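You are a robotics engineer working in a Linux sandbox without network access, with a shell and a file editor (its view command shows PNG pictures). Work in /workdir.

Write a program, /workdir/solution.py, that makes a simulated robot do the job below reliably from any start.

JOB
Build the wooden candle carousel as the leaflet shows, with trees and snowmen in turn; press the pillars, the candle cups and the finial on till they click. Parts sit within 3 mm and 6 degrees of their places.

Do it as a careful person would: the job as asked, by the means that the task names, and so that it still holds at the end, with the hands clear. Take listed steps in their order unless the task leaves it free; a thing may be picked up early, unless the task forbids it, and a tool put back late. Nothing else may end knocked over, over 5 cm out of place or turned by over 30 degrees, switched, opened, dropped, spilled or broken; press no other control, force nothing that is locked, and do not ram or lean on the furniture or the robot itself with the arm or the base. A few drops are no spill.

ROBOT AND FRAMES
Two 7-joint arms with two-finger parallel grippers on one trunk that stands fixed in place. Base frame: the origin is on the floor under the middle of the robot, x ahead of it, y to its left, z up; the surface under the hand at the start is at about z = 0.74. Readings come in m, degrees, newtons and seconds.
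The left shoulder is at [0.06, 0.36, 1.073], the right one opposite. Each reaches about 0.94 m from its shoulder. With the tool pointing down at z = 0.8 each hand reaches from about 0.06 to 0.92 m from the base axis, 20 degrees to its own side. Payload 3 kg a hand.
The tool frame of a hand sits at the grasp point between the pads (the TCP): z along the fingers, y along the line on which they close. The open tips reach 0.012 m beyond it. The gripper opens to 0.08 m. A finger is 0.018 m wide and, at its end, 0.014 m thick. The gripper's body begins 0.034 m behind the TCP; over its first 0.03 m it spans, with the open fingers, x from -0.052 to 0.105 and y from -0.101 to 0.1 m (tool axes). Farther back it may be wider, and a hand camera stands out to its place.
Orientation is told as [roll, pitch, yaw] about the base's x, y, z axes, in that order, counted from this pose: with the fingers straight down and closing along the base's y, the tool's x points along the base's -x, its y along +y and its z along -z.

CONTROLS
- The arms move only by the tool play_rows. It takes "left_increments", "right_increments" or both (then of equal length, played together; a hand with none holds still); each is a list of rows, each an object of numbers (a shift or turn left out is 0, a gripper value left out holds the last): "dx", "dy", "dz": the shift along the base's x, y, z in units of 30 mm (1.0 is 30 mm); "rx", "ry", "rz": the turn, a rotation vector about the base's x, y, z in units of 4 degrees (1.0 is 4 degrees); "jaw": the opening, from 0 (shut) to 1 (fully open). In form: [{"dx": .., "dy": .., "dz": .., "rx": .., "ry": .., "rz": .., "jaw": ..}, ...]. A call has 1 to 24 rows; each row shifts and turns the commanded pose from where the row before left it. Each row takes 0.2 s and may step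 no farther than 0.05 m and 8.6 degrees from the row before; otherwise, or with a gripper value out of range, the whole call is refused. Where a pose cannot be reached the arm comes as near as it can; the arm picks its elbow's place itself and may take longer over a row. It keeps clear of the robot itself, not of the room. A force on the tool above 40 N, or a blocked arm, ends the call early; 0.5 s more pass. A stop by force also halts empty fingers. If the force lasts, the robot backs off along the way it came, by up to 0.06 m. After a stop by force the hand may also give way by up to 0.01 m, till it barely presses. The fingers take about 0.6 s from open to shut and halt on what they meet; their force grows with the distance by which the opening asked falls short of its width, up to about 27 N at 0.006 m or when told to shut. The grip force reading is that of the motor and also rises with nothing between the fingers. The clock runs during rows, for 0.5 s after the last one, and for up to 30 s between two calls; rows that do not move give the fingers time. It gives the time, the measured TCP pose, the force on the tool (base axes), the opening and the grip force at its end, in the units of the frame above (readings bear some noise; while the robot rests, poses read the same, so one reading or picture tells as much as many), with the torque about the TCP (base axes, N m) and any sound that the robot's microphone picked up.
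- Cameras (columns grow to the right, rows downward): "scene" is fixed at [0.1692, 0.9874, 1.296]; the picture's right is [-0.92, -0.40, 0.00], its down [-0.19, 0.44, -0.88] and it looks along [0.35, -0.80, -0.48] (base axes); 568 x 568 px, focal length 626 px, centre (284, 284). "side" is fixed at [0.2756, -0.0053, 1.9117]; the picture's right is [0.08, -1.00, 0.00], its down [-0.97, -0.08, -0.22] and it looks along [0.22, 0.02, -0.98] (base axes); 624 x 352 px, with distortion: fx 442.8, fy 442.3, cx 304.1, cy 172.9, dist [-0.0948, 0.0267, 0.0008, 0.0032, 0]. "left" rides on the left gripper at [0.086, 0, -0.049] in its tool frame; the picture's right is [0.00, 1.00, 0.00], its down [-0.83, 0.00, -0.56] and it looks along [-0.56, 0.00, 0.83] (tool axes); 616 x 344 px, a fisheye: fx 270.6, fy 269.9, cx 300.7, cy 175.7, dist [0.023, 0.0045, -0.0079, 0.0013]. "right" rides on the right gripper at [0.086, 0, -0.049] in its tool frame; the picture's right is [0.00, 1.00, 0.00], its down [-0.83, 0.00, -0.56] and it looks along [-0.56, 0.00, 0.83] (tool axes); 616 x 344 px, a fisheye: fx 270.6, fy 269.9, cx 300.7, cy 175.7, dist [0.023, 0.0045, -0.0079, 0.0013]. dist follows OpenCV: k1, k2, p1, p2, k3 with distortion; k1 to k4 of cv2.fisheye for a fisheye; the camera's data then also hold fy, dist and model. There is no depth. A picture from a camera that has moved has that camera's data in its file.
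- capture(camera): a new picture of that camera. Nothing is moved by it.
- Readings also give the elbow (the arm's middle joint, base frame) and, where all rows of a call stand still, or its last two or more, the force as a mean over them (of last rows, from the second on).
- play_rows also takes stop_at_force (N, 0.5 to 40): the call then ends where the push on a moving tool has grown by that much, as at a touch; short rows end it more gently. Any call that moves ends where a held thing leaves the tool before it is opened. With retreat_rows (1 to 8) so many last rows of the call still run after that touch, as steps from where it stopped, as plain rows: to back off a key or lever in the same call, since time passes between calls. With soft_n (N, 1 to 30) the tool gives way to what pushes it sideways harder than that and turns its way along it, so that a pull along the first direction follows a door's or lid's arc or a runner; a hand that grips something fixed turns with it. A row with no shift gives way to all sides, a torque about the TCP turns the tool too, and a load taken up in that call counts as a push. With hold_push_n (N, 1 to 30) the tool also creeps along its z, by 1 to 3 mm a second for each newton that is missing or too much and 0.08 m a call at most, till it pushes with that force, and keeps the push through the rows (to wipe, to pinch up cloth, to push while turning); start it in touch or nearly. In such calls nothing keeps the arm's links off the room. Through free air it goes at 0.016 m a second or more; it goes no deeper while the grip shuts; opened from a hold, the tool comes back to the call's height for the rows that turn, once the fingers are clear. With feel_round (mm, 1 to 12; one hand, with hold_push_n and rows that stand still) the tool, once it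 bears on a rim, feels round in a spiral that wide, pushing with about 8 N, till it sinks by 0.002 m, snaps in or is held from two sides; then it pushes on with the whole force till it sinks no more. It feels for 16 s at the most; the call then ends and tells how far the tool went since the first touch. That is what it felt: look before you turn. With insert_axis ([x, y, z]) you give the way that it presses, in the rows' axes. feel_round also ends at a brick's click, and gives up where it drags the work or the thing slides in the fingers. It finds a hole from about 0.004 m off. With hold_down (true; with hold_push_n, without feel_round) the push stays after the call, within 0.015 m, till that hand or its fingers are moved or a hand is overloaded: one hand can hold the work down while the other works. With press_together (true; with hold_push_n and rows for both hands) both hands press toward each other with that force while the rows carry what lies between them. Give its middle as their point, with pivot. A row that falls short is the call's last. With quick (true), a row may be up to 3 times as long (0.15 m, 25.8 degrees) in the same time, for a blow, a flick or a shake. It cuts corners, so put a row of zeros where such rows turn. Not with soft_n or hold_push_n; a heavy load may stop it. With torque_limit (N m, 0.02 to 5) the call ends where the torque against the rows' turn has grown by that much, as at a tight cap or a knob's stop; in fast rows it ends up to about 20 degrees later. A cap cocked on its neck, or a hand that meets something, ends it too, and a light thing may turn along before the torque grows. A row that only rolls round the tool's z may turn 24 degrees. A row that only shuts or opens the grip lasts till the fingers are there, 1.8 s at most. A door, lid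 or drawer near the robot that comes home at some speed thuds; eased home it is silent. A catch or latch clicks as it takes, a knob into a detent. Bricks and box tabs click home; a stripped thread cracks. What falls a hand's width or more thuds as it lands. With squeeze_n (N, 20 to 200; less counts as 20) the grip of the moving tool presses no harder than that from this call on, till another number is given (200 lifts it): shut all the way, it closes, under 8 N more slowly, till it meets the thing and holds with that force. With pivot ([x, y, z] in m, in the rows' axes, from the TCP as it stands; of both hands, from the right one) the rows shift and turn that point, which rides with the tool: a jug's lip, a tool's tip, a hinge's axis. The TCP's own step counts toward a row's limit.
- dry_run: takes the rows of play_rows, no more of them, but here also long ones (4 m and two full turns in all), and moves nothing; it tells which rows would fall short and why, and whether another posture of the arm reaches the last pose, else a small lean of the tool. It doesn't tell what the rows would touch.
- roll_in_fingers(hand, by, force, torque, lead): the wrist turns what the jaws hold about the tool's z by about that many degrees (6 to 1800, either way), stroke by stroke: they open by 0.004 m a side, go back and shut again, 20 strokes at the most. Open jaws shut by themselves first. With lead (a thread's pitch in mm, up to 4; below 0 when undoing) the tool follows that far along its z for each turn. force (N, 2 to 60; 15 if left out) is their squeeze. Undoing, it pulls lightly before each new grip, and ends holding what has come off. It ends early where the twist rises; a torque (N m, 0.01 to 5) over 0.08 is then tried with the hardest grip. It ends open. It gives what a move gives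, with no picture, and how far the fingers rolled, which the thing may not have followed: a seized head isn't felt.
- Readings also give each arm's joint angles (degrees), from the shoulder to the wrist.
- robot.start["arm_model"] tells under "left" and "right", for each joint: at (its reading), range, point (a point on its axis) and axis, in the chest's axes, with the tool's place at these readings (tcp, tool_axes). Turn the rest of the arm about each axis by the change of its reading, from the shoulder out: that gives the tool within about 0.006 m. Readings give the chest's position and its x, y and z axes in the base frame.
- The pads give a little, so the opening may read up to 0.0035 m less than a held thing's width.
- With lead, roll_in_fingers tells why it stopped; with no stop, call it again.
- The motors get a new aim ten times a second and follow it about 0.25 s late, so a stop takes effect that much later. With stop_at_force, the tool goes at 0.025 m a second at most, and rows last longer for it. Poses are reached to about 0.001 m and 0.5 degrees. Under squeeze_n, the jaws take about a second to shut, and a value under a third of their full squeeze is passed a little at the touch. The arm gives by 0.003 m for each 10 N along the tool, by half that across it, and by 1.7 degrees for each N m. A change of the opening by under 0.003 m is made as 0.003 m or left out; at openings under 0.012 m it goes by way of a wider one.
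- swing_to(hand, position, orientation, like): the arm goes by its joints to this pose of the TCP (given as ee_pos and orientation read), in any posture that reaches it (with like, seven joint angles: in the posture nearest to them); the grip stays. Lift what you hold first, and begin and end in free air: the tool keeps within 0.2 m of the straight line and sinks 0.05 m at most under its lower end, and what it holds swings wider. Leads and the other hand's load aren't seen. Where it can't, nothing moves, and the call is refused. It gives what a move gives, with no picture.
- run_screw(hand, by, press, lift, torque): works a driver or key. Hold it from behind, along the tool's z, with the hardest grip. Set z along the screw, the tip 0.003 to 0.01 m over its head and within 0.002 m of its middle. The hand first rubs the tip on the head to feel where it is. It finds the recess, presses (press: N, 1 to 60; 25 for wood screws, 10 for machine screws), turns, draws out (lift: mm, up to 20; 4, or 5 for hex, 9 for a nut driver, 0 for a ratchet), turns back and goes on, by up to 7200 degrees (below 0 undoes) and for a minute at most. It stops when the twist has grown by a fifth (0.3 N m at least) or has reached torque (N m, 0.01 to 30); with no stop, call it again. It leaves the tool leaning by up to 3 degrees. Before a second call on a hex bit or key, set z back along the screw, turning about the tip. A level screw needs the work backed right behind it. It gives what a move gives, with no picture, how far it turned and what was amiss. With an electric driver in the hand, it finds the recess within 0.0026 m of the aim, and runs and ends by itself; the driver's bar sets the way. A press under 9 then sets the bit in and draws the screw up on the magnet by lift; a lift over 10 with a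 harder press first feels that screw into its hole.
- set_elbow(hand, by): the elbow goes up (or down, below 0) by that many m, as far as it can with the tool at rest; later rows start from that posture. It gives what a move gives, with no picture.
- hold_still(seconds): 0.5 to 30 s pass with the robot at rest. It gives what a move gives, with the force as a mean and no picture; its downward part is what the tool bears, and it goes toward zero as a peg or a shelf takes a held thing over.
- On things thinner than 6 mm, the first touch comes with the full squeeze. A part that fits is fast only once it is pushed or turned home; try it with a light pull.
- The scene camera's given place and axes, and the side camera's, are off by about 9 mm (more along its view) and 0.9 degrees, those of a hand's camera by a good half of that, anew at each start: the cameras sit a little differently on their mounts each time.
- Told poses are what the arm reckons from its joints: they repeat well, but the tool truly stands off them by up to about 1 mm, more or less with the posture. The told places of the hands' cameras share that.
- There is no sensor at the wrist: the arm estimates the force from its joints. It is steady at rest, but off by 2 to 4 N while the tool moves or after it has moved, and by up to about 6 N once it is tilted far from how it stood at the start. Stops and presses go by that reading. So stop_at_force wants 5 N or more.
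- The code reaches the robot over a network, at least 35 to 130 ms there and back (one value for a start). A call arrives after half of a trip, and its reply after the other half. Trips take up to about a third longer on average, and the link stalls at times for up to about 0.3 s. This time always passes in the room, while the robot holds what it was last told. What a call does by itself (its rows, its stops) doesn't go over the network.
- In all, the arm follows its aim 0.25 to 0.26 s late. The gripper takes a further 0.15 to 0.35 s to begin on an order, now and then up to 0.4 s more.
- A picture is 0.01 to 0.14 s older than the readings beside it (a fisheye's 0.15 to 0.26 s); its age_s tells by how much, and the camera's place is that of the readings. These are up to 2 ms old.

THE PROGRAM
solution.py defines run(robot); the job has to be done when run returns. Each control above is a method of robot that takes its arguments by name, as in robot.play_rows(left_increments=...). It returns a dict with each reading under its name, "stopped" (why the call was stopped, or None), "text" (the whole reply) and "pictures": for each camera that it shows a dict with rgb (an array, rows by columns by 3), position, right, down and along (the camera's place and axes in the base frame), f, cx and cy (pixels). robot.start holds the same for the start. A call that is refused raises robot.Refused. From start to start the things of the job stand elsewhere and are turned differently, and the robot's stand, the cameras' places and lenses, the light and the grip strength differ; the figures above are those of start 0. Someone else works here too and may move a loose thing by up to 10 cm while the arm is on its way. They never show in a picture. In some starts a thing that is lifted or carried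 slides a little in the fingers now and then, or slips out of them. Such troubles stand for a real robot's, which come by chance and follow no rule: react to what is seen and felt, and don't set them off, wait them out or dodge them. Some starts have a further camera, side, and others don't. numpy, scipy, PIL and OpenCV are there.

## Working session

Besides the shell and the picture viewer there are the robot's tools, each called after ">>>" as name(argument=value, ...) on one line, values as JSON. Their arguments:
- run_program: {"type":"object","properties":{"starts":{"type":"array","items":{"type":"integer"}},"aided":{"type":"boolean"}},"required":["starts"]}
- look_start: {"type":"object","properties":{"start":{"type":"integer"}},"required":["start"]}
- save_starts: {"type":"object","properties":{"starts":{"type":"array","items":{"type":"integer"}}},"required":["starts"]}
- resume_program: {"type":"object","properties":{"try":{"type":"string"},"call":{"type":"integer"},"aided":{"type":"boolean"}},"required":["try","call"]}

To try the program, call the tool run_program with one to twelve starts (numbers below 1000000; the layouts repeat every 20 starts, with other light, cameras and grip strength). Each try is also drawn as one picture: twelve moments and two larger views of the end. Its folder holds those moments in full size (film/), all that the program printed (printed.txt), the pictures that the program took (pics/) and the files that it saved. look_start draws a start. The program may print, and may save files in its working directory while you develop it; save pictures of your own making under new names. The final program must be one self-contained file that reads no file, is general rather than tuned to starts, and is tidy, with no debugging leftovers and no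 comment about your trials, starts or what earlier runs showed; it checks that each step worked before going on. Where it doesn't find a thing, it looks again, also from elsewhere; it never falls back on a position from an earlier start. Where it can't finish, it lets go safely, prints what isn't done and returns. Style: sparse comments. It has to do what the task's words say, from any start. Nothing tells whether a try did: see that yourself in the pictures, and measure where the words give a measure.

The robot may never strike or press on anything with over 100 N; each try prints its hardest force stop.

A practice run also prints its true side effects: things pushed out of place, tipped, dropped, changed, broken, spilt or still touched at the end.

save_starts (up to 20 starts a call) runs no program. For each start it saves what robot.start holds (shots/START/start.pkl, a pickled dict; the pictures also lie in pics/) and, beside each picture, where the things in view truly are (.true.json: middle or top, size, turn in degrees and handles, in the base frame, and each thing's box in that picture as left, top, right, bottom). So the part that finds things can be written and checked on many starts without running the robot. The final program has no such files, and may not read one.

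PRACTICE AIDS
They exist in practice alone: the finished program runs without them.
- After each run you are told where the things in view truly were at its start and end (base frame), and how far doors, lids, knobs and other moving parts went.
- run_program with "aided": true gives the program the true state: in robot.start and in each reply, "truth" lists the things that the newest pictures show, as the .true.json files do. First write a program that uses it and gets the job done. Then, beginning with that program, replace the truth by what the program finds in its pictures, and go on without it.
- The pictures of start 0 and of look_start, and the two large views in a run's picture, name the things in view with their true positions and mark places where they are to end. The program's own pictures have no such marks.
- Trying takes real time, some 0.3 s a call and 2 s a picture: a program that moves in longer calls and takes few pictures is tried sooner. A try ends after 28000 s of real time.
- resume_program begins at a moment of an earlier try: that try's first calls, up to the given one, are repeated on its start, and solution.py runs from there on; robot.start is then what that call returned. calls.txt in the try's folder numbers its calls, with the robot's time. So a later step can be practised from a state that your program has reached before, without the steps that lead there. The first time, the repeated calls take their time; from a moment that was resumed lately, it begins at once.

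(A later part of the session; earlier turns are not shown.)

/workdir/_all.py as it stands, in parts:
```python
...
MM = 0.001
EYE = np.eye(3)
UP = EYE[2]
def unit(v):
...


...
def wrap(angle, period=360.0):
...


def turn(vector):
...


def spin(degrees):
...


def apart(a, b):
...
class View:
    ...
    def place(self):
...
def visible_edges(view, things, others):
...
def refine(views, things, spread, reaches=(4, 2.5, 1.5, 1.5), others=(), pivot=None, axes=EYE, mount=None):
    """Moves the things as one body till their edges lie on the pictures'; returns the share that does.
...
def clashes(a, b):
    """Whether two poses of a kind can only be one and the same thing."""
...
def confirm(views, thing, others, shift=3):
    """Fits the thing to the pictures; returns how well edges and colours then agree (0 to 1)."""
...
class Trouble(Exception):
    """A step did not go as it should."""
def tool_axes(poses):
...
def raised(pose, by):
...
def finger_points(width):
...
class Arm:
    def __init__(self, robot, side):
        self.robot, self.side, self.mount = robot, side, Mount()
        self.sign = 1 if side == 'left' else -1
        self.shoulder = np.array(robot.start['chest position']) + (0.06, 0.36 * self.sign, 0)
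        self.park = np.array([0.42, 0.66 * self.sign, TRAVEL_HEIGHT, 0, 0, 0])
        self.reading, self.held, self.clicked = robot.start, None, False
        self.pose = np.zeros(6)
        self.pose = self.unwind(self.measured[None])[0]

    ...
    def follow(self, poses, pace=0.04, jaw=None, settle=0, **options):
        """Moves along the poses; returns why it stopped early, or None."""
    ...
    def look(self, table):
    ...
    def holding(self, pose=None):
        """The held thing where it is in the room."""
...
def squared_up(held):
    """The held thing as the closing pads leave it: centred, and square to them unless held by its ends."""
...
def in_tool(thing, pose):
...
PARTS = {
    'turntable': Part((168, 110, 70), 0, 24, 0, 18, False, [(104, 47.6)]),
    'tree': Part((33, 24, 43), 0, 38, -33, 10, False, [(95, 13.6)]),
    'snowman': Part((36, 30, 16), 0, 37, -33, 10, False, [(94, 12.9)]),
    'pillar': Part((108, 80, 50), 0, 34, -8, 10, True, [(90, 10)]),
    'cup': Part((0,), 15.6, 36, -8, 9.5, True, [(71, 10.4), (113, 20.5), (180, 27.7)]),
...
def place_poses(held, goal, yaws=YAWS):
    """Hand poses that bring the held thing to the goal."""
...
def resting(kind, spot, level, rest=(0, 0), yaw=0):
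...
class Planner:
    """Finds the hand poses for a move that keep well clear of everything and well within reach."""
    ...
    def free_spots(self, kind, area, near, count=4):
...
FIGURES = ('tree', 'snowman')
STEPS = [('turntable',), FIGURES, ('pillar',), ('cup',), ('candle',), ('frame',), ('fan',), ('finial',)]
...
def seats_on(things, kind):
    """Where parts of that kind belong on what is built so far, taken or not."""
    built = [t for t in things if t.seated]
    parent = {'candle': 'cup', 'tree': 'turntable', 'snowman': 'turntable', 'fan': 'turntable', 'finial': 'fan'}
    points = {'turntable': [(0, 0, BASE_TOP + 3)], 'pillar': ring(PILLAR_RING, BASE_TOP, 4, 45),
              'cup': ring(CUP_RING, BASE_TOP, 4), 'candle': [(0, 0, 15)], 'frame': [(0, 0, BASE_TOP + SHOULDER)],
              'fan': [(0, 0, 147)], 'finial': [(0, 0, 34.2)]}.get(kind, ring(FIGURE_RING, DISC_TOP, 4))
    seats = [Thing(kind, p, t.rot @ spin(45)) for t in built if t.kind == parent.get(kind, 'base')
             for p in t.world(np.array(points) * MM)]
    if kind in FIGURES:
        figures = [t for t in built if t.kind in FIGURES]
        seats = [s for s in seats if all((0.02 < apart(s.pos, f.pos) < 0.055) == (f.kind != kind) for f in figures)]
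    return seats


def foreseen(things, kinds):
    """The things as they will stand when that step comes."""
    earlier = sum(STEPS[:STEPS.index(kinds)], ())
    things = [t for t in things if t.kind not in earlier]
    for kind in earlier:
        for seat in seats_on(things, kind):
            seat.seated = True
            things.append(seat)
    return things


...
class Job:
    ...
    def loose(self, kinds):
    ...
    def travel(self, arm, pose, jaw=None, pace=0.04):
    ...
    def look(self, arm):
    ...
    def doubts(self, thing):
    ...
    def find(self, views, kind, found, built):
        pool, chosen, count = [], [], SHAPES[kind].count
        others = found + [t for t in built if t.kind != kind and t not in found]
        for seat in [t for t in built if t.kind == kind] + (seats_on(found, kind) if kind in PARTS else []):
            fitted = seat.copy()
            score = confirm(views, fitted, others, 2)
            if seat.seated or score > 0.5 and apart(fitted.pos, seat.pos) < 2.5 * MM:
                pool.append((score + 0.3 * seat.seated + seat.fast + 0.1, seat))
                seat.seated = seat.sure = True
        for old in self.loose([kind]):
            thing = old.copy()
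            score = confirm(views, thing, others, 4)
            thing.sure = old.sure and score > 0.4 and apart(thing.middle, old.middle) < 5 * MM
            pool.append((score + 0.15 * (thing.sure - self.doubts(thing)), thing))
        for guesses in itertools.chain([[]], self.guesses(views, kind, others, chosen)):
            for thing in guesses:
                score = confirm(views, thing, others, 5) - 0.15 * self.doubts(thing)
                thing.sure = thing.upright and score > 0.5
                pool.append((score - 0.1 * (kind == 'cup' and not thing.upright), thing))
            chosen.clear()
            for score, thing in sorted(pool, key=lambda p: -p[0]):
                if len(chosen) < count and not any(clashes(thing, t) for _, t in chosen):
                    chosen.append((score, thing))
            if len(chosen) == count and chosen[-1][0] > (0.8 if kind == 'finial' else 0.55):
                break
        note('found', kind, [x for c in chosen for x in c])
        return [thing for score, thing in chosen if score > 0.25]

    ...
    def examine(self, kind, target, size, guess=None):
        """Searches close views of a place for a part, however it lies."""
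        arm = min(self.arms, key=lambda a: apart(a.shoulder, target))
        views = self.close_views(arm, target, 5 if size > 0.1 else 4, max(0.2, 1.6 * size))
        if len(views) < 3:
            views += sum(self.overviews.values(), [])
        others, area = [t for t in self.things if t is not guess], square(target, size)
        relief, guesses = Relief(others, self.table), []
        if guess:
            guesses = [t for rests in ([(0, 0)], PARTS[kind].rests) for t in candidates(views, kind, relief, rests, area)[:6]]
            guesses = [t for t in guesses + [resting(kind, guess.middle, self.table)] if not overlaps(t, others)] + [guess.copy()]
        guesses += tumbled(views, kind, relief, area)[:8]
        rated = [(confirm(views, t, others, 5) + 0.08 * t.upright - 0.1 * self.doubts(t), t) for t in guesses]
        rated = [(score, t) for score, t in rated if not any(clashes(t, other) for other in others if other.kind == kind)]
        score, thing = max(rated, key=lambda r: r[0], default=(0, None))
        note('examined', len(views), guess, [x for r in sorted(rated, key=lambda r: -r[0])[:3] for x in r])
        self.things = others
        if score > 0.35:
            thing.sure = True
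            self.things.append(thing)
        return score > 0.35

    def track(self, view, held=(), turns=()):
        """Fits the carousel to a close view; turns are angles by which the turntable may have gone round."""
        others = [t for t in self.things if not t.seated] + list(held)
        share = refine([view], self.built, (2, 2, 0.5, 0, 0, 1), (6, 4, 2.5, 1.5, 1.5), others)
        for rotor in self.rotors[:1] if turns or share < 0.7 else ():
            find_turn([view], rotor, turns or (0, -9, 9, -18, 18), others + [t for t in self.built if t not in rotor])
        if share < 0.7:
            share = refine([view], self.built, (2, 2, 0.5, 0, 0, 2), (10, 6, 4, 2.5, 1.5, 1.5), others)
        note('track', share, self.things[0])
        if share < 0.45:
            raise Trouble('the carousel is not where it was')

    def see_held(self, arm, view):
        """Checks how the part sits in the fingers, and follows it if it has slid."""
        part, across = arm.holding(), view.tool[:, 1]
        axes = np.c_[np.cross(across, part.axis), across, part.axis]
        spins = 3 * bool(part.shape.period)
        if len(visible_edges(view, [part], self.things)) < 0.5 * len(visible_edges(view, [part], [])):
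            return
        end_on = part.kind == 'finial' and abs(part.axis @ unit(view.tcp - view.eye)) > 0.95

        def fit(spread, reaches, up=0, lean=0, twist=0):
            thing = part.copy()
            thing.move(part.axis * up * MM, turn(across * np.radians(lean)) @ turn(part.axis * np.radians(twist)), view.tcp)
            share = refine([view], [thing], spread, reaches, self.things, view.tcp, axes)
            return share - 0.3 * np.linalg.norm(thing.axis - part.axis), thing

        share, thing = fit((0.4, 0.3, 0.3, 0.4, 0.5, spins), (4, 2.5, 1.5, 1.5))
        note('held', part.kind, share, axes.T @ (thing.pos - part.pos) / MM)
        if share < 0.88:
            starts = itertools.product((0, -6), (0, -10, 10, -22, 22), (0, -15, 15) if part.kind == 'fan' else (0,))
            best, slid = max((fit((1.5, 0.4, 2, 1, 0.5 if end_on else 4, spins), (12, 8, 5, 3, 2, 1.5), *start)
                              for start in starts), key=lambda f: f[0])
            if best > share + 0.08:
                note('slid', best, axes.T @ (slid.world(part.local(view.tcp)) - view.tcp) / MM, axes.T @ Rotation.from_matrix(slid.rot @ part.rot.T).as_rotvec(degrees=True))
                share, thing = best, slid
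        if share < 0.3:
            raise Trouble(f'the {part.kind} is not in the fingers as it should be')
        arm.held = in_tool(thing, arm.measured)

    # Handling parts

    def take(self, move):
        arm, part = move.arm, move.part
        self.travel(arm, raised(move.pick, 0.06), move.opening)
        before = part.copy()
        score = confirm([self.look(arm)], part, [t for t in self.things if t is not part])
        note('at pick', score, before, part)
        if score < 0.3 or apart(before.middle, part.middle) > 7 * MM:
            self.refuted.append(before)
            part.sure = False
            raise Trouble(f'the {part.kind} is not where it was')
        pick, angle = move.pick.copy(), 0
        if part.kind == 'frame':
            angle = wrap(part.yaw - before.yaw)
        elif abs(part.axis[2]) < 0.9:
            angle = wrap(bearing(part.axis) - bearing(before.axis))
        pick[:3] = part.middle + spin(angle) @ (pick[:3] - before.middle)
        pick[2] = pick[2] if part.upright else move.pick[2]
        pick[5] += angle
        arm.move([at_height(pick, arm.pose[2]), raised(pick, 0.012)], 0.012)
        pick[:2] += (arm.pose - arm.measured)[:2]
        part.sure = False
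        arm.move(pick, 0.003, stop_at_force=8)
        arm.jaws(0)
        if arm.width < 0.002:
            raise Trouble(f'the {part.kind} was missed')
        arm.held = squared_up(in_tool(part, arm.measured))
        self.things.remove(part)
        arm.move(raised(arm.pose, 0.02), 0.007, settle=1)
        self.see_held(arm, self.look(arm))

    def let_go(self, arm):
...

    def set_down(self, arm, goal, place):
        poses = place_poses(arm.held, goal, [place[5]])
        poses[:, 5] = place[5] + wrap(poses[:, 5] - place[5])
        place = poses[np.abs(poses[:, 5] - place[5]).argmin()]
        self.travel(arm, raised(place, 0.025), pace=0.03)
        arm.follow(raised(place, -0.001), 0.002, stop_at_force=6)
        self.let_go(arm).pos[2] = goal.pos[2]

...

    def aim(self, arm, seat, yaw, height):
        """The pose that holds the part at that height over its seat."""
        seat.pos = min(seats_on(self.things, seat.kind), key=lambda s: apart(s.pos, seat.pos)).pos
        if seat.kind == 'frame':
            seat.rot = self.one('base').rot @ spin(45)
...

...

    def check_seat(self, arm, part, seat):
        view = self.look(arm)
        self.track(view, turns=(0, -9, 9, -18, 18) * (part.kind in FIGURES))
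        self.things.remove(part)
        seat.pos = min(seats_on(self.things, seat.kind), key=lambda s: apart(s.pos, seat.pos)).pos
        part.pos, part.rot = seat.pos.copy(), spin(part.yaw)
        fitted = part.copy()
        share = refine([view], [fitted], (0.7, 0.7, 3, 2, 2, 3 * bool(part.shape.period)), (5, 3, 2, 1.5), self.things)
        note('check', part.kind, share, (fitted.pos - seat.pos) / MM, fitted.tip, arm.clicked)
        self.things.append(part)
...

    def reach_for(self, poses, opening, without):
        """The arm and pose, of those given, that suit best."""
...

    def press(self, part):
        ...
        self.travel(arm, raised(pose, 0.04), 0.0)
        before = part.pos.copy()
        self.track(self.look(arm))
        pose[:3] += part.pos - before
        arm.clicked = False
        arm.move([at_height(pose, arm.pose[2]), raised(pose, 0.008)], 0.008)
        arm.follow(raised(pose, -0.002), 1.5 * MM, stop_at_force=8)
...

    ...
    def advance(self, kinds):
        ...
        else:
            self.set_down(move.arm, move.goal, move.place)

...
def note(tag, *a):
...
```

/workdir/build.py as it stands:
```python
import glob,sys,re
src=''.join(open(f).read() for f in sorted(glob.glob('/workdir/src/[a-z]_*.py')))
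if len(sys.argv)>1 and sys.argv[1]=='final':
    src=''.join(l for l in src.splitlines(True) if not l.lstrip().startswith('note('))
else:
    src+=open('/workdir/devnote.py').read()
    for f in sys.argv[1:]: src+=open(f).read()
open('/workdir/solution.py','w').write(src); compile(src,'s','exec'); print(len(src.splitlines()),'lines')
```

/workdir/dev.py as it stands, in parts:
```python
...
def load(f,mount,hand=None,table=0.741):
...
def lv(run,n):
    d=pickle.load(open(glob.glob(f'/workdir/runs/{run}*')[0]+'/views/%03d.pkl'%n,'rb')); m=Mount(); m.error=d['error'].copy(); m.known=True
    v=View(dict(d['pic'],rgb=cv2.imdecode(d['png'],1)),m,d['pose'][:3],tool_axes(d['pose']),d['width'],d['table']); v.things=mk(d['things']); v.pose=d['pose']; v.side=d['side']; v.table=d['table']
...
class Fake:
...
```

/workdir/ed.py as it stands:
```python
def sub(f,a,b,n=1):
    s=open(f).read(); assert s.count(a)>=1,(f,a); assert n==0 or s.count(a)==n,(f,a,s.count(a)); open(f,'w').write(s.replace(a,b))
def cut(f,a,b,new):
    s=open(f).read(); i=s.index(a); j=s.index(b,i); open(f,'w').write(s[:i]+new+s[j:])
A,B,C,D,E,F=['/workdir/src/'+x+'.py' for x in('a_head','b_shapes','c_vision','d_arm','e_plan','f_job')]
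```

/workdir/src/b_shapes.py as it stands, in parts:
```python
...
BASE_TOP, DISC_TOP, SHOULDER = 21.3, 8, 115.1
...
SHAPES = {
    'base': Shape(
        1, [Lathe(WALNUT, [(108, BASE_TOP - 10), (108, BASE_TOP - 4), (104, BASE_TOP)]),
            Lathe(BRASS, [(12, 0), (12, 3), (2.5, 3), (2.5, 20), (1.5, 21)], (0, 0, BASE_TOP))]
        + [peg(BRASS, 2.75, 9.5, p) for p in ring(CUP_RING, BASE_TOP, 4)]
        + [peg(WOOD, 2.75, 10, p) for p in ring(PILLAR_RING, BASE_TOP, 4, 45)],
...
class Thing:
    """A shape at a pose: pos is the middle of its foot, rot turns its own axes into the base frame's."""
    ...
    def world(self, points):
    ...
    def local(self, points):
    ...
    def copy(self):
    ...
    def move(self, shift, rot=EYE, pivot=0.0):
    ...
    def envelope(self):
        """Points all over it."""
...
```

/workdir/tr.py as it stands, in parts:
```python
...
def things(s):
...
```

```bash
cd /workdir && cp -r src src_011 && python3 - <<'E'
from ed import *
sub(D,"self.reading, self.held, self.clicked = robot.start, None, False\n","self.reading, self.held, self.gripped, self.clicked = robot.start, None, 0.0, False\n")
cut(F,"    def see_held(self, arm, view):","    # Handling parts",'''    def see_held(self, arm, view):
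        """Checks how the part sits in the fingers, and follows it if it has slid."""
        part, across = arm.holding(), view.tool[:, 1]
        axes = np.c_[np.cross(across, part.axis), across, part.axis]
        spins = 3 * bool(part.shape.period)
        loosened = arm.width < 0.65 * arm.gripped
        if len(visible_edges(view, [part], self.things)) < 0.5 * len(visible_edges(view, [part], [])) and not loosened:
            return
        end_on = part.kind == 'finial' and abs(part.axis @ unit(view.tcp - view.eye)) > 0.95

        def fit(spread, reaches, up=0, lean=0, twist=0):
            thing = part.copy()
            thing.move(part.axis * up * MM, turn(across * np.radians(lean)) @ turn(part.axis * np.radians(twist)), view.tcp)
            share = refine([view], [thing], spread, reaches, self.things, view.tcp, axes)
            return share - 0.3 * np.linalg.norm(thing.axis - part.axis), thing

        share, thing = fit((0.4, 0.3, 0.3, 0.4, 0.5, spins), (4, 2.5, 1.5, 1.5))
        note('held', part.kind, share, axes.T @ (thing.pos - part.pos) / MM)
        for slides, enough in (((0, -6), 0.88), ((-12, -18, -24), 0.6)):
            if share < enough or loosened:
                starts = itertools.product(slides, (0, -10, 10, -22, 22), (0, -15, 15) if part.kind == 'fan' else (0,))
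                best, slid = max((fit((1.5, 0.4, 2, 1, 0.5 if end_on else 4, spins), (12, 8, 5, 3, 2, 1.5), *start)
                                  for start in starts), key=lambda f: f[0])
                if best > share + 0.08:
                    note('slid', best, axes.T @ (slid.world(part.local(view.tcp)) - view.tcp) / MM, axes.T @ Rotation.from_matrix(slid.rot @ part.rot.T).as_rotvec(degrees=True))
                    share, thing = best, slid
        if share > 0.35:
            arm.held = in_tool(thing, arm.measured)
        if share < 0.45 or loosened:
            raise Trouble(f'the {part.kind} is not in the fingers as it should be')

    def sits(self, view, part, clicked=False):
        """Whether the view shows the part on its seat; if not, it counts as loose."""
        fitted = part.copy()
        share = refine([view], [fitted], (0.7, 0.7, 3, 2, 2, 3 * bool(part.shape.period)), (5, 3, 2, 1.5),
                       [t for t in self.things if t is not part])
        note('check', part.kind, share, (fitted.pos - part.pos) / MM, fitted.tip, clicked)
        part.seated = part.sure = clicked or share > 0.55 and np.linalg.norm(fitted.pos - part.pos) < 4 * MM
        if not part.seated:
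            part.pos, part.rot = fitted.pos, fitted.rot
        elif part.shape.period:
            part.rot = spin(fitted.yaw)
        return part.seated

''')
sub(F,"        arm.held = squared_up(in_tool(part, arm.measured))\n","        arm.held, arm.gripped = squared_up(in_tool(part, arm.measured)), arm.width\n")
cut(F,"    def check_seat(self, arm, part, seat):","    def reach_for(",'''    def check_seat(self, arm, part, seat):
        view = self.look(arm)
        self.track(view, turns=(0, -9, 9, -18, 18) * (part.kind in FIGURES))
        part.pos = min(seats_on(self.things, seat.kind), key=lambda s: apart(s.pos, seat.pos)).pos
        part.rot, part.fast = spin(part.yaw), arm.clicked
        if not self.sits(view, part, arm.clicked):
            raise Trouble(f'the {part.kind} does not sit in its place')

''')
sub(F,'''        before = part.pos.copy()
        self.track(self.look(arm))
        pose[:3] += part.pos - before
        arm.clicked = False
''','''        before, view = part.pos.copy(), self.look(arm)
        self.track(view)
        if not self.sits(view, part):
            raise Trouble(f'the {part.kind} does not sit in its place')
        pose[:3] += part.pos - before
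        arm.clicked = False
''')
E
cat > t26.py <<'E'
from dev import *
import re
run='011_start133'
job=Job(Fake())
for n in (62,63,64):
    v=lv(run,n); job.things=v.things; job.table=v.table
    arm=job.arms[v.side=='right']
    if v.held is None: print(n,'no held'); continue
    arm.reading=dict(arm.reading); arm.reading[v.side+'_ee_pos']=list(v.pose[:3]); arm.reading[v.side+'_orientation']=list(v.pose[3:]); arm.reading[v.side+'_width']=v.width
    arm.pose=v.pose.copy(); arm.held=in_tool(v.held,v.pose); arm.gripped=0.0186
    print(n,v.width,fmt(v.held))
    try: job.see_held(arm,v)
    except Trouble as t: print(t)
    print(fmt(arm.holding()))
for n in (65,66):
    v=lv(run,n); job.things=v.things
    p=min([t for t in job.things if t.kind=='pillar'],key=lambda t:apart(t.pos,(.5133,.042)))
    p.pos=np.array([.5133,.042,.7625]); p.rot=EYE
    print(n,job.sits(v,p))
E
python3 t26.py; grep -n "" runs/011_start133/calls.txt | sed -n '1,3p'; awk '$0 ~ /59[0-9]\.[0-9]/' runs/011_start133/calls.txt | cut -c1-150 | head
```

```text
62 0.0049 <pillar 706.8 -272.6 768.8 tip0.1 54.0>
0.0 held pillar 0.35 [2.33 0.69 0.05]
0.0 slid 0.74 [-0.84 0.88 -19.32] [-0.01 -0.29 -0.00]
the pillar is not in the fingers as it should be
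<pillar 706.5 -273.5 749.5 tip0.3 -19.1>
63 0.0049 <pillar 512.4 41.7 812.7 tip0.3 12.5>
0.0 held pillar 0.40 [1.52 -0.09 0.09]
0.0 slid 0.54 [0.72 0.17 -9.92] [0.01 6.35 -0.03]
0.0 slid 0.83 [-1.62 0.44 -19.54] [-0.53 1.04 -0.04]
the pillar is not in the fingers as it should be
<pillar 515.7 40.2 793.2 tip0.9 165.3>
64 0.0049 <pillar 515.4 42.3 783.2 tip0.4 114.5>
0.0 held pillar 0.44 [0.33 1.08 -0.08]
0.0 slid 0.81 [-1.36 0.23 -10.48] [0.12 -5.15 0.04]
the pillar is not in the fingers as it should be
<pillar 507.7 47.4 773.4 tip4.8 -32.3>
0.0 check pillar 0.35 [0.36 0.80 -1.07] 0.51 False
65 False
0.0 check pillar 0.09 [0.09 -0.10 -0.46] 0.46 False
66 False
1:1 1.3 s play_rows
2:2 2.1 s play_rows
3:3 2.9 s play_rows
290 591.0 s play_rows
291 593.2 s play_rows
292 593.4 s capture
293 594.7 s set_elbow
294 598.4 s play_rows
295 598.5 s capture
808 1592.6 s play_rows
809 1592.7 s capture
810 1596.5 s play_rows
811 1596.5 s capture
```

```bash
cd /workdir && python3 build.py && ls runs/011_start133 | head
```

```text
1951 lines
calls.txt
film
film.png
log.txt
pics
printed.txt
solution.py
views
```

>>> resume_program(try="011_start133", call=292)

```text
start 133: the program ran to its end; ended at 1289 s after 311 calls; force stops 0; side effects: car pillar2 is still touched; picture: runs/012_start133/film.png
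truly, at the start (base frame, m): carousel base middle [0.498, 0.107, 0.761], turned -32.0 degrees; carousel turntable middle [0.74, 0.223, 0.835], turned -63.0 degrees; wooden snowman middle [0.744, 0.069, 0.77], turned 122.0 degrees; red candle middle [0.632, -0.158, 0.779], turned -85.0 degrees; wooden fir tree middle [0.499, -0.193, 0.771], turned 172.0 degrees; red candle middle [0.637, -0.218, 0.779], turned -85.0 degrees; wooden snowman middle [0.746, -0.004, 0.77], turned 74.0 degrees; red candle middle [0.643, -0.278, 0.779], turned -85.0 degrees; wooden fir tree middle [0.486, -0.421, 0.771], turned 51.0 degrees; red candle middle [0.648, -0.337, 0.779], turned -85.0 degrees; carousel top frame middle [0.723, 0.488, 0.751], turned 71.0 degrees; carousel fan middle [0.496, 0.429, 0.757], turned 96.0 degrees; carousel pillar middle [0.696, -0.152, 0.81], turned -85.0 degrees; candle cup middle [0.565, -0.16, 0.754], turned -131.0 degrees; carousel pillar middle [0.701, -0.212, 0.81], turned -85.0 degrees; candle cup middle [0.664, -0.421, 0.754], turned 37.0 degrees
truly, at the end (base frame, m): carousel base middle [0.498, 0.107, 0.761], turned -32.0 degrees; carousel turntable middle [0.62, -0.04, 0.835], turned 174.0 degrees; wooden snowman middle [0.617, -0.072, 0.779], turned -72.0 degrees; red candle middle [0.632, -0.158, 0.779], turned -85.0 degrees; wooden fir tree middle [0.652, -0.043, 0.78], turned 111.0 degrees; red candle middle [0.637, -0.218, 0.779], turned -85.0 degrees; wooden snowman middle [0.623, -0.008, 0.779], turned 49.0 degrees; red candle middle [0.643, -0.278, 0.779], turned -85.0 degrees; wooden fir tree middle [0.588, -0.037, 0.78], turned -71.0 degrees; red candle middle [0.648, -0.337, 0.779], turned -85.0 degrees; carousel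 top frame middle [0.723, 0.488, 0.751], turned 71.0 degrees; carousel fan middle [0.496, 0.429, 0.757], turned 96.0 degrees; carousel pillar middle [0.696, -0.152, 0.81], turned -85.0 degrees; candle cup middle [0.565, -0.16, 0.754], turned -131.0 degrees; carousel pillar middle [0.701, -0.212, 0.81], turned -85.0 degrees; candle cup middle [0.664, -0.421, 0.754], turned 37.0 degrees
not found: snowman; looking again
the tree is not where it was; looking again
no place for the pillar; looking again
no place for the pillar; looking again
no place for the pillar; looking again
no place for the pillar; looking again
no place for the pillar; looking again
no place for the pillar; looking again
no place for the pillar
Not done: turntable, tree and snowman, pillar, cup, candle, frame, fan, finial
```

```bash
cd /workdir && python3 lg.py 012_start133 | cut -c1-500; grep -E "found|calibrate|place_camera" runs/012_start133/log.txt | cut -c1-330 | head -44
```

```text
012_start133
 #1
   ex 5 <498 106 771 tip0 -69> [0.70 <498 106 766 tip0 11> 0.45 <498 106 766 tip3 11> 0.26 <500 108 764 tip26 -132>]
   ex 4 <503 51 878 tip179 -67> [0.64 <503 50 877 tip179 141> 0.51 <503 50 874 tip179 99> 0.32 <499 51 774 tip6 -0>]
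   ex 4 <685 113 749 tip83 -177> [0.97 <685 113 750 tip84 -176> 0.97 <685 113 749 tip84 -176> 0.97 <685 113 749 tip84 -176>]
   ex 5 None [0.24 <337 -34 850 tip22 -71> 0.22 <342 25 854 tip43 -97> 0.19 <350 128 855 tip39 109>]
   ex 5 None [0.11 <515 -107 913 tip159 135> 0.10 <578 -402 912 tip112 136> 0.10 <556 -367 907 tip91 -40>] !! not found: snowman
   ex 5 <498 106 767 tip0 19> [0.79 <498 106 766 tip0 10> 0.54 <498 106 766 tip2 -0> 0.26 <500 109 765 tip27 -131>]
1033 r turntable c1.0 p40/0: GRIP18 #59 at0.53 h.68
1067 r tree c1.5 p0/0: GRIP32 #61 at0.00 !! the tree is not where it was
   ex 5 <620 -40 741 tip0 59> [0.83 <620 -40 741 tip0 84> 0.59 <620 -40 741 tip1 71> 0.12 <620 -46 764 tip80 130>]
   ex 4 <588 -36 750 tip1 -137> [0.74 <588 -37 750 tip0 -85> 0.74 <588 -37 750 tip0 -28> 0.73 <588 -37 750 tip0 -1>]
   ex 4 <653 -43 748 tip2 -148> [0.74 <652 -43 750 tip0 171> 0.73 <652 -43 750 tip0 171> 0.52 <654 -44 750 tip5 171>]
1257 l pillar c1.3 p52/0: GRIP28 #85 !! no place for the pillar !! no place for the pillar !! no place for the pillar !! no place for the pillar !! no place for the pillar !! no place for the pillar
619.1 place_camera right 0.73 <base 499.4 106.6 740.7 tip0.0 57.9> [2.80 3.30 -3.68 4.61 -5.68 11.65]
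649.2 place_camera left 0.75 <base 498.3 106.2 741.8 tip0.0 58.0> [1.40 -0.34 4.22 5.39 -0.73 -1.34]
649.2 found base [0.61 <base 498.7 106.1 741.6 tip0.0 58.1>]
649.2 found leaflet [0.96 <leaflet 834.8 113.4 741.4 tip0.0 3.1>]
649.2 found rack [0.65 <rack 672.2 -245.6 740.5 tip0.0 5.0>]
649.2 found turntable [0.39 <turntable 498.5 106.8 767.2 tip0.2 12.6>]
649.2 found fan [0.90 <fan 495.7 428.1 740.8 tip0.0 5.9>]
649.2 found frame [0.82 <frame 723.6 487.2 740.9 tip0.0 26.0>]
649.2 found pillar [0.84 <pillar 562.9 121.1 762.8 tip0.0 0.0 S> 0.80 <pillar 695.9 -153.1 747.9 tip0.0 0.0> 0.77 <pillar 701.2 -212.7 748.1 tip0.0 0.0> 0.63 <pillar 504.0 50.8 878.2 tip179.9 -43.5>]
649.2 found cup [0.73 <cup 521.3 -272.1 741.0 tip0.0 0.0> 0.69 <cup 897.7 -177.7 740.6 tip0.0 0.0> 0.68 <cup 663.6 -421.6 741.0 tip0.0 0.0> 0.67 <cup 565.2 -159.9 741.1 tip0.0 0.0>]
649.2 found candle [0.88 <candle 642.7 -278.2 747.1 tip0.0 0.0> 0.87 <candle 637.4 -218.6 747.1 tip0.0 0.0> 0.86 <candle 648.0 -337.9 747.1 tip0.0 0.0> 0.86 <candle 632.1 -159.1 747.3 tip0.0 0.0>]
649.2 found tree [0.67 <tree 530.8 105.4 774.3 tip0.7 -90.9> 0.66 <tree 466.8 108.4 775.3 tip0.3 -17.6>]
649.2 found snowman [0.63 <snowman 499.7 139.1 775.6 tip0.7 -29.8> 0.25 <snowman 955.4 695.6 752.2 tip90.1 -126.8>]
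649.2 found finial [0.94 <finial 686.1 114.3 749.2 tip83.7 -173.6>]
716.0 calibrate right 10 0.89 <base 498.7 106.4 741.6 tip0.0 58.0 S> [2.03 2.89 -4.65 5.73 -6.91 12.95]
750.5 calibrate left 10 0.91 <base 498.3 106.1 741.5 tip0.0 58.0 S> [0.94 -0.79 4.41 5.77 -1.50 -1.26]
750.5 found leaflet [0.95 <leaflet 834.4 113.8 741.9 tip0.0 3.2>]
750.5 found rack [0.65 <rack 672.2 -245.5 740.8 tip0.0 5.1>]
750.5 found turntable [0.40 <turntable 498.6 106.8 771.7 tip0.0 -69.3>]
750.5 found fan [0.92 <fan 495.5 428.1 740.8 tip0.0 5.9>]
750.5 found frame [0.84 <frame 723.3 487.1 741.2 tip0.0 26.1>]
750.5 found pillar [0.87 <pillar 562.7 121.2 763.0 tip0.0 0.0 S> 0.79 <pillar 695.9 -153.1 748.0 tip0.0 0.0> 0.76 <pillar 701.2 -212.8 748.4 tip0.0 0.0> 0.67 <pillar 503.6 51.0 878.4 tip179.7 -67.1>]
750.5 found cup [0.75 <cup 521.2 -272.3 741.3 tip0.0 0.0> 0.67 <cup 565.0 -159.9 741.3 tip0.0 0.0> 0.67 <cup 663.8 -421.8 741.4 tip0.0 0.0> 0.66 <cup 897.7 -177.3 741.0 tip0.0 0.0>]
750.5 found candle [0.88 <candle 642.8 -278.3 747.4 tip0.0 0.0> 0.87 <candle 632.0 -159.1 747.5 tip0.0 0.0> 0.87 <candle 637.4 -218.6 747.3 tip0.0 0.0> 0.86 <candle 648.2 -338.1 747.3 tip0.0 0.0>]
750.5 found tree [0.69 <tree 530.9 105.3 774.5 tip0.6 -143.8> 0.68 <tree 466.8 108.5 775.1 tip0.2 -107.1>]
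750.5 found snowman [0.65 <snowman 499.6 138.9 776.0 tip0.4 3.5> 0.25 <snowman 955.5 695.5 752.3 tip88.5 -126.9>]
750.5 found finial [0.96 <finial 685.6 113.6 749.6 tip83.2 -177.1>]
917.0 TROUBLE not found: snowman
971.5 found leaflet [1.10 <leaflet 834.2 113.7 742.0 tip0.0 3.2>]
971.5 found rack [0.80 <rack 672.2 -245.6 740.5 tip0.0 5.1>]
971.5 found turntable [0.38 <turntable 498.4 106.8 767.1 tip0.0 19.8>]
971.5 found fan [1.05 <fan 495.4 428.0 740.8 tip0.0 5.9>]
971.5 found frame [0.99 <frame 723.2 487.0 741.1 tip0.0 26.0>]
971.5 found pillar [1.17 <pillar 562.7 121.2 763.0 tip0.0 0.0 S> 0.93 <pillar 695.9 -153.0 747.8 tip0.0 0.0> 0.92 <pillar 701.1 -212.7 748.2 tip0.0 0.0> 0.79 <pillar 503.5 51.1 878.2 tip179.8 -62.8>]
971.5 found cup [0.86 <cup 521.4 -272.3 741.0 tip0.0 0.0> 0.85 <cup 897.4 -177.3 740.9 tip0.0 0.0> 0.84 <cup 664.0 -421.8 741.2 tip0.0 0.0> 0.83 <cup 564.8 -159.9 741.2 tip0.0 0.0>]
971.5 found candle [1.04 <candle 642.9 -278.5 746.8 tip0.0 0.0> 1.02 <candle 648.3 -338.3 746.9 tip0.0 0.0> 1.01 <candle 631.9 -158.8 746.9 tip0.0 0.0> 1.01 <candle 637.4 -218.6 746.7 tip0.0 0.0>]
971.5 found tree [0.88 <tree 530.8 105.3 775.1 tip0.6 -143.8> 0.84 <tree 466.7 108.4 775.2 tip0.2 -107.1>]
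971.5 found snowman [0.82 <snowman 499.6 138.8 776.1 tip0.4 3.5> 0.54 <snowman 497.1 74.6 776.0 tip0.5 111.5>]
971.5 found finial [1.10 <finial 685.5 113.9 750.0 tip84.1 -176.2>]
1135.2 found leaflet [1.10 <leaflet 834.1 113.6 742.2 tip0.0 3.2>]
1135.2 found rack [0.81 <rack 672.3 -245.4 740.5 tip0.0 5.1>]
1135.2 found turntable [0.49 <turntable 620.0 -40.4 741.5 tip0.0 59.0>]
1135.2 found fan [1.05 <fan 495.4 427.9 740.7 tip0.0 5.9>]
1135.2 found frame [0.98 <frame 723.1 486.9 741.2 tip0.0 26.0>]
```

View /workdir/runs/012_start133/film.png

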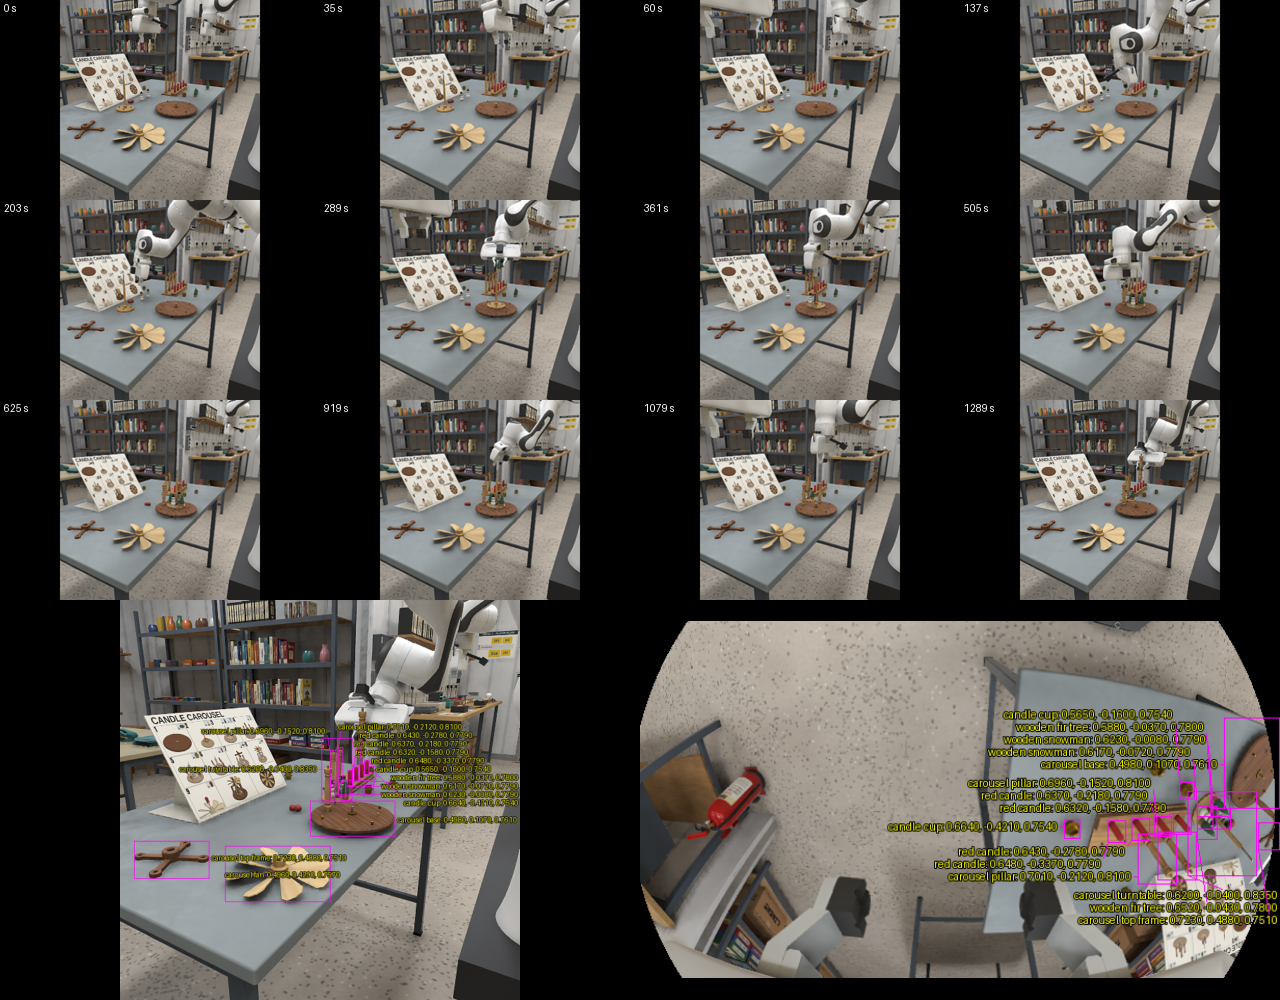

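```bash
cd /workdir && python3 - <<'E'
from ed import *
sub(F,'''def foreseen(things, kinds):''','''def settle(thing, things):
    """Counts a part that is found standing on a seat as seated there."""
    for seat in seats_on(things, thing.kind) if thing.tip < 4 else ():
        if np.linalg.norm(thing.pos - seat.pos) < 3 * MM:
            thing.pos, thing.rot = seat.pos, spin(thing.yaw)
            thing.seated = thing.sure = True
    return thing.seated


def foreseen(things, kinds):''')
sub(F,'''    built = [t for t in things if t.seated]
    parent =''','''    built = [t for t in things if t.seated and kind in PARTS]
    parent =''')
cut(F,"        pool, chosen, count = [], [], SHAPES[kind].count\n","        for guesses in itertools.chain(",'''        chosen, count = [], SHAPES[kind].count
        others = found + [t for t in built if t.kind != kind and t not in found]
        pool = [(confirm(views, t.copy(), others, 2) + 0.4 + t.fast, t) for t in built if t.kind == kind]
        for seat, angle in itertools.product(seats_on(found, kind), (0, 15, 30) if kind == 'fan' else (0,)):
            thing = Thing(kind, seat.pos, seat.rot @ spin(angle))
            score = confirm(views, thing, others, 4)
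            if score > 0.5 and settle(thing, found):
                pool.append((score + 0.1, thing))
        for old in self.loose([kind]):
            thing = old.copy()
            score = confirm(views, thing, others, 4)
            thing.sure = old.sure and score > 0.4 and apart(thing.middle, old.middle) < 5 * MM
            if score > 0.5:
                settle(thing, found)
            pool.append((score + 0.15 * (thing.sure - self.doubts(thing)), thing))
''')
cut(F,"        rated = [(confirm(views, t, others, 5) + 0.08","    def track(",'''        guesses += [seat for seat in seats_on(others, kind) if apart(seat.pos, target) < size]

        def rate(thing):
            if any(clashes(thing, other) for other in others if other.kind == kind):
                return 0.0
            return confirm(views, thing, others, 5) + 0.08 * thing.upright - 0.1 * self.doubts(thing)

        rated = [(rate(t), t) for t in guesses]
        for _, thing in sorted(rated, key=lambda r: -r[0])[:2] if kind == 'pillar' else ():
            twin = Thing(kind, thing.world(UP * SHOULDER * MM), thing.rot * (1, -1, -1))
            rated.append((rate(twin), twin))
        rated = [(score, t) for score, t in rated if not any(clashes(t, other) for other in others if other.kind == kind)]
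        score, thing = max(rated, key=lambda r: r[0], default=(0, None))
        note('examined', len(views), guess, [x for r in sorted(rated, key=lambda r: -r[0])[:3] for x in r])
        self.things = others
        if score > 0.5:
            settle(thing, others)
        if score > 0.35:
            thing.sure = True
            self.things.append(thing)
        return score > 0.35

''')
sub(F,'''        def rate(thing):
            if any(clashes(thing, other) for other in others if other.kind == kind):
                return 0.0
            return''','''        def rate(thing):
            return''')
cut(F,"    def set_down(self, arm, goal, place):","    def aim(",'''    def set_down(self, arm, place):
        self.travel(arm, raised(place, 0.025), pace=0.03)
        arm.follow(raised(place, -0.001), 0.002, stop_at_force=6)
        part = self.let_go(arm)
        part.pos[2] += self.table - part.envelope()[:, 2].min()

    def relay(self, arm, goal, yaw):
        poses = place_poses(arm.held, goal, [yaw])
        poses[:, 5] = yaw + wrap(poses[:, 5] - yaw)
        self.set_down(arm, poses[np.abs(poses[:, 5] - yaw).argmin()])

    def put_aside(self, arm):
        """Sets what the hand holds down on a free spot: upright if it can, else as flat as it can."""
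        planner, spec, options = Planner([arm], self.things, self.table), PARTS[arm.held.kind], []
        outside = arm.held.envelope()
        for spot in planner.free_spots(arm.held.kind, self.area, arm.pose, 6):
            for rest, yaw in [((0, 0), 0)] + list(itertools.product(spec.rests, range(0, 360, 45))):
                goal = resting(arm.held.kind, spot, self.table, rest, yaw)
                exact = place_poses(arm.held, goal)
                for steepest in (None, (-30, 50), (-16, 24)):
                    poses = exact.copy()
                    poses[:, 4] = np.clip(poses[:, 4], *steepest) if steepest else poses[:, 4]
                    poses[:, 2] = self.table + np.maximum(-(tool_axes(poses)[:, 2] @ outside.T).min(1), 0.017)
                    rated = planner.rate(poses, max(spec.opening * MM, arm.width + 0.008), planner.relief)
                    for cost, pose in zip(*rated.get(arm, ((), ()))):
                        askew = abs(arm.holding(pose).tip - goal.tip)
                        cost += goal.tip / 20 + abs(pose[5] - arm.pose[5]) / 200 + (askew > 3) * (10 + askew / 5)
                        options.append((cost, pose))
        if not options:
            raise Trouble(f'no place for the {arm.held.kind}')
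        self.set_down(arm, min(options, key=lambda o: o[0])[1])

''')
sub(F,"            self.set_down(move.arm, move.goal, move.place)","            self.relay(move.arm, move.goal, move.place[5])")
E
cat > t27.py <<'E'
from dev import *
job=Job(Fake())
v=lv('012_start133',86); job.things=v.things; job.table=v.table
st=pickle.load(open(sorted(glob.glob('runs/012_start133/views/state*'))[-1],'rb')); job.area=st['area']
arm=job.arms[v.side=='right']
arm.reading=dict(arm.reading); arm.reading[v.side+'_ee_pos']=list(v.pose[:3]); arm.reading[v.side+'_orientation']=list(v.pose[3:]); arm.reading[v.side+'_width']=v.width
arm.pose=v.pose.copy(); arm.held=in_tool(v.held,v.pose)
job.set_down=lambda a,p: print(fmt(p),fmt(a.holding(p)),a.holding(p).envelope()[:,2].min())
t=time.time(); job.put_aside(arm); print(time.time()-t)
for kind,h,p in [('cup',28,-16),('fan',36,0),('frame',14,-16),('turntable',168,0),('candle',48,-8),('finial',22,55),('tree',33,-33)]:
    part=Thing(kind,(.5,.3,.741)); pose=np.array([.5,.3,.741+h*MM,0,p,0]); arm.held=in_tool(part,pose)
    t=time.time(); job.put_aside(arm); print(time.time()-t)
E
python3 t27.py
```

```text
[640.0 280.5 759.2|0.0 -30.0 -90.0] <pillar 640.0 341.7 767.9 tip98.2 -90.0> 0.7415475500331592
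0.3258657455444336
[680.0 360.0 769.5|0.0 -16.0 -96.0] <cup 680.0 360.0 741.5 tip0.0 103.0> 0.7415475500331592
0.8350379467010498
[680.0 280.0 777.5|0.0 0.0 -96.0] <fan 680.0 280.0 741.5 tip0.0 -96.0> 0.7415475500331592
0.14862322807312012
[680.0 280.0 758.5|0.0 -16.0 -90.0] <frame 680.0 280.0 744.5 tip0.0 -90.0> 0.7445475500331592
0.14395856857299805
[500.0 -80.0 909.5|0.0 0.0 -96.0] <turntable 500.0 -80.0 741.5 tip0.0 -96.0> 0.7415475500331592
0.31543850898742676
[640.0 280.0 789.5|0.0 -8.0 -96.0] <candle 640.0 280.0 741.5 tip0.0 -86.0> 0.7415475500331592
0.34677767753601074
[720.0 220.0 763.5|0.0 55.0 -96.0] <finial 720.0 220.0 741.5 tip0.0 61.1> 0.7415475500331592
0.33928632736206055
[640.0 280.0 774.5|0.0 -33.0 -96.0] <tree 640.0 280.0 741.5 tip0.0 62.4> 0.7415475500331592
0.31360697746276855
```

```bash
cd /workdir && python3 - <<'E'
from ed import *
sub(F,"        outside = arm.held.envelope()\n","        outside = np.vstack([arm.held.envelope(), finger_points(arm.width) + UP * 1.5 * MM])\n")
sub(F,"self.table + np.maximum(-(tool_axes(poses)[:, 2] @ outside.T).min(1), 0.017)","self.table - (tool_axes(poses)[:, 2] @ outside.T).min(1)")
E
python3 t27.py | grep '<'
cat > mkres.py <<'E'
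# python3 mkres.py RUN VIEW [stop_kind] -> res.py : a harness that gives a resumed program its memory
import sys,pickle,glob,base64
run=glob.glob('/workdir/runs/'+sys.argv[1]+'*')[0]
v=pickle.load(open(run+'/views/%03d.pkl'%int(sys.argv[2]),'rb')); s=pickle.load(open(sorted(glob.glob(run+'/views/state*'))[0],'rb'))
d=dict(things=v['things'],table=v['table'],area=s['area'],errors=[a[1] for a in s['arms']],held=v['held'],side=v['side'])
open('/workdir/res.py','w').write('''

import base64 as _b64
_M = _pk.loads(_b64.b64decode(%r))
_init = Job.__init__
def _init2(self, robot):
    _init(self, robot)
    self.table, self.area = _M['table'], _M['area']
    for k, p, r, s, f in _M['things']:
        t = Thing(k, p, r); t.seated, t.fast, t.sure = s, f, True; self.things.append(t)
    self.home = self.things[0].copy()
    for arm, e in zip(self.arms, _M['errors']):
        arm.mount.error, arm.mount.known = e.copy(), True
Job.__init__ = _init2
STEPS_TO_DO = %r
_undone = Job.undone
Job.undone = lambda self, kinds: _undone(self, kinds) if STEPS.index(kinds) < STEPS_TO_DO else 0
'''%(base64.b64encode(pickle.dumps(d)),int(sys.argv[3]) if len(sys.argv)>3 else 9))
E
python3 mkres.py 011_start133 65 3; python3 build.py res.py
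```

```text
[640.0 280.5 759.2|0.0 -30.0 -90.0] <pillar 640.0 341.7 767.9 tip98.2 -90.0> 0.7415475500331592
[680.0 360.0 769.5|0.0 -16.0 -96.0] <cup 680.0 360.0 741.5 tip0.0 103.0> 0.7415475500331592
[680.0 280.0 777.5|0.0 0.0 -96.0] <fan 680.0 280.0 741.5 tip0.0 -96.0> 0.7415475500331592
[680.0 280.0 757.0|0.0 -16.0 -90.0] <frame 680.0 280.0 743.0 tip0.0 -90.0> 0.7430053191306795
[500.0 -80.0 909.5|0.0 0.0 -96.0] <turntable 500.0 -80.0 741.5 tip0.0 -96.0> 0.7415475500331592
[640.0 280.0 789.5|0.0 -8.0 -96.0] <candle 640.0 280.0 741.5 tip0.0 -86.0> 0.7415475500331592
[720.0 220.0 763.5|0.0 55.0 -96.0] <finial 720.0 220.0 741.5 tip0.0 61.1> 0.7415475500331592
[640.0 280.0 774.5|0.0 -33.0 -96.0] <tree 640.0 280.0 741.5 tip0.0 62.4> 0.7415475500331592
1998 lines
```

>>> resume_program(try="011_start133", call=292)

```text
start 133: the program ran to its end; ended at 852 s after 137 calls; force stops 0; side effects: none; picture: runs/013_start133/film.png
truly, at the start (base frame, m): carousel base middle [0.498, 0.107, 0.761], turned -32.0 degrees; carousel turntable middle [0.74, 0.223, 0.835], turned -63.0 degrees; wooden snowman middle [0.744, 0.069, 0.77], turned 122.0 degrees; red candle middle [0.632, -0.158, 0.779], turned -85.0 degrees; wooden fir tree middle [0.499, -0.193, 0.771], turned 172.0 degrees; red candle middle [0.637, -0.218, 0.779], turned -85.0 degrees; wooden snowman middle [0.746, -0.004, 0.77], turned 74.0 degrees; red candle middle [0.643, -0.278, 0.779], turned -85.0 degrees; wooden fir tree middle [0.486, -0.421, 0.771], turned 51.0 degrees; red candle middle [0.648, -0.337, 0.779], turned -85.0 degrees; carousel top frame middle [0.723, 0.488, 0.751], turned 71.0 degrees; carousel fan middle [0.496, 0.429, 0.757], turned 96.0 degrees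; carousel pillar middle [0.696, -0.152, 0.81], turned -85.0 degrees; candle cup middle [0.565, -0.16, 0.754], turned -131.0 degrees; carousel pillar middle [0.701, -0.212, 0.81], turned -85.0 degrees; candle cup middle [0.664, -0.421, 0.754], turned 37.0 degrees
truly, at the end (base frame, m): carousel base middle [0.499, 0.106, 0.761], turned -32.0 degrees; carousel turntable middle [0.499, 0.106, 0.86], turned 177.0 degrees; wooden snowman middle [0.497, 0.074, 0.804], turned -70.0 degrees; red candle middle [0.632, -0.158, 0.779], turned -85.0 degrees; wooden fir tree middle [0.531, 0.105, 0.805], turned 114.0 degrees; red candle middle [0.637, -0.218, 0.779], turned -85.0 degrees; wooden snowman middle [0.5, 0.138, 0.804], turned 51.0 degrees; red candle middle [0.643, -0.278, 0.779], turned -85.0 degrees; wooden fir tree middle [0.467, 0.108, 0.805], turned -68.0 degrees; red candle middle [0.648, -0.337, 0.779], turned -85.0 degrees; carousel top frame middle [0.723, 0.488, 0.751], turned 71.0 degrees; carousel fan middle [0.496, 0.429, 0.757], turned 96.0 degrees; carousel pillar middle [0.484, 0.17, 0.825], turned -86.0 degrees; candle cup middle [0.565, -0.16, 0.754], turned -131.0 degrees; carousel pillar middle [0.513, 0.041, 0.825], turned -83.0 degrees; candle cup middle [0.664, -0.421, 0.754], turned 37.0 degrees
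The carousel is built.
```

```bash
cd /workdir && python3 lg.py 013_start133 | cut -c1-500; grep -E "found pillar" runs/013_start133/log.txt | cut -c1-330; python3 build.py
```

```text
013_start133
 #1
   ex 4 <503 51 878 tip179 -39> [0.84 <503 51 762 tip0 -25> 0.83 <503 51 762 tip0 -21> 0.66 <503 51 878 tip179 158>]
   ex 4 <685 113 749 tip84 -175> [1.00 <685 113 749 tip83 -176> 1.00 <685 113 749 tip84 -176> 0.99 <685 113 749 tip84 -176>]
726 r pillar c0.1 p-8/-8: #19 P1.8 !snap14 C0.8 [-0.6 -0.5 1.4] 0.1
764 r pillar c0.0 p-8/-8: #24 at0.62 P1.5 !snap15 C0.8 [0.4 -0.3 1.4] 0.3
801 r pillar c0.4 p0/0: #29 P0.6 !snap18 C0.6 [0.2 0.2 -0.5] 0.2
649.0 found pillar [2.16 <pillar 562.7 121.1 762.6 tip0.0 0.0 S> 0.93 <pillar 701.1 -213.0 748.0 tip0.0 0.0> 0.93 <pillar 695.9 -153.2 747.6 tip0.0 0.0> 0.72 <pillar 503.5 51.0 878.1 tip179.8 -39.7>]
1981 lines
```

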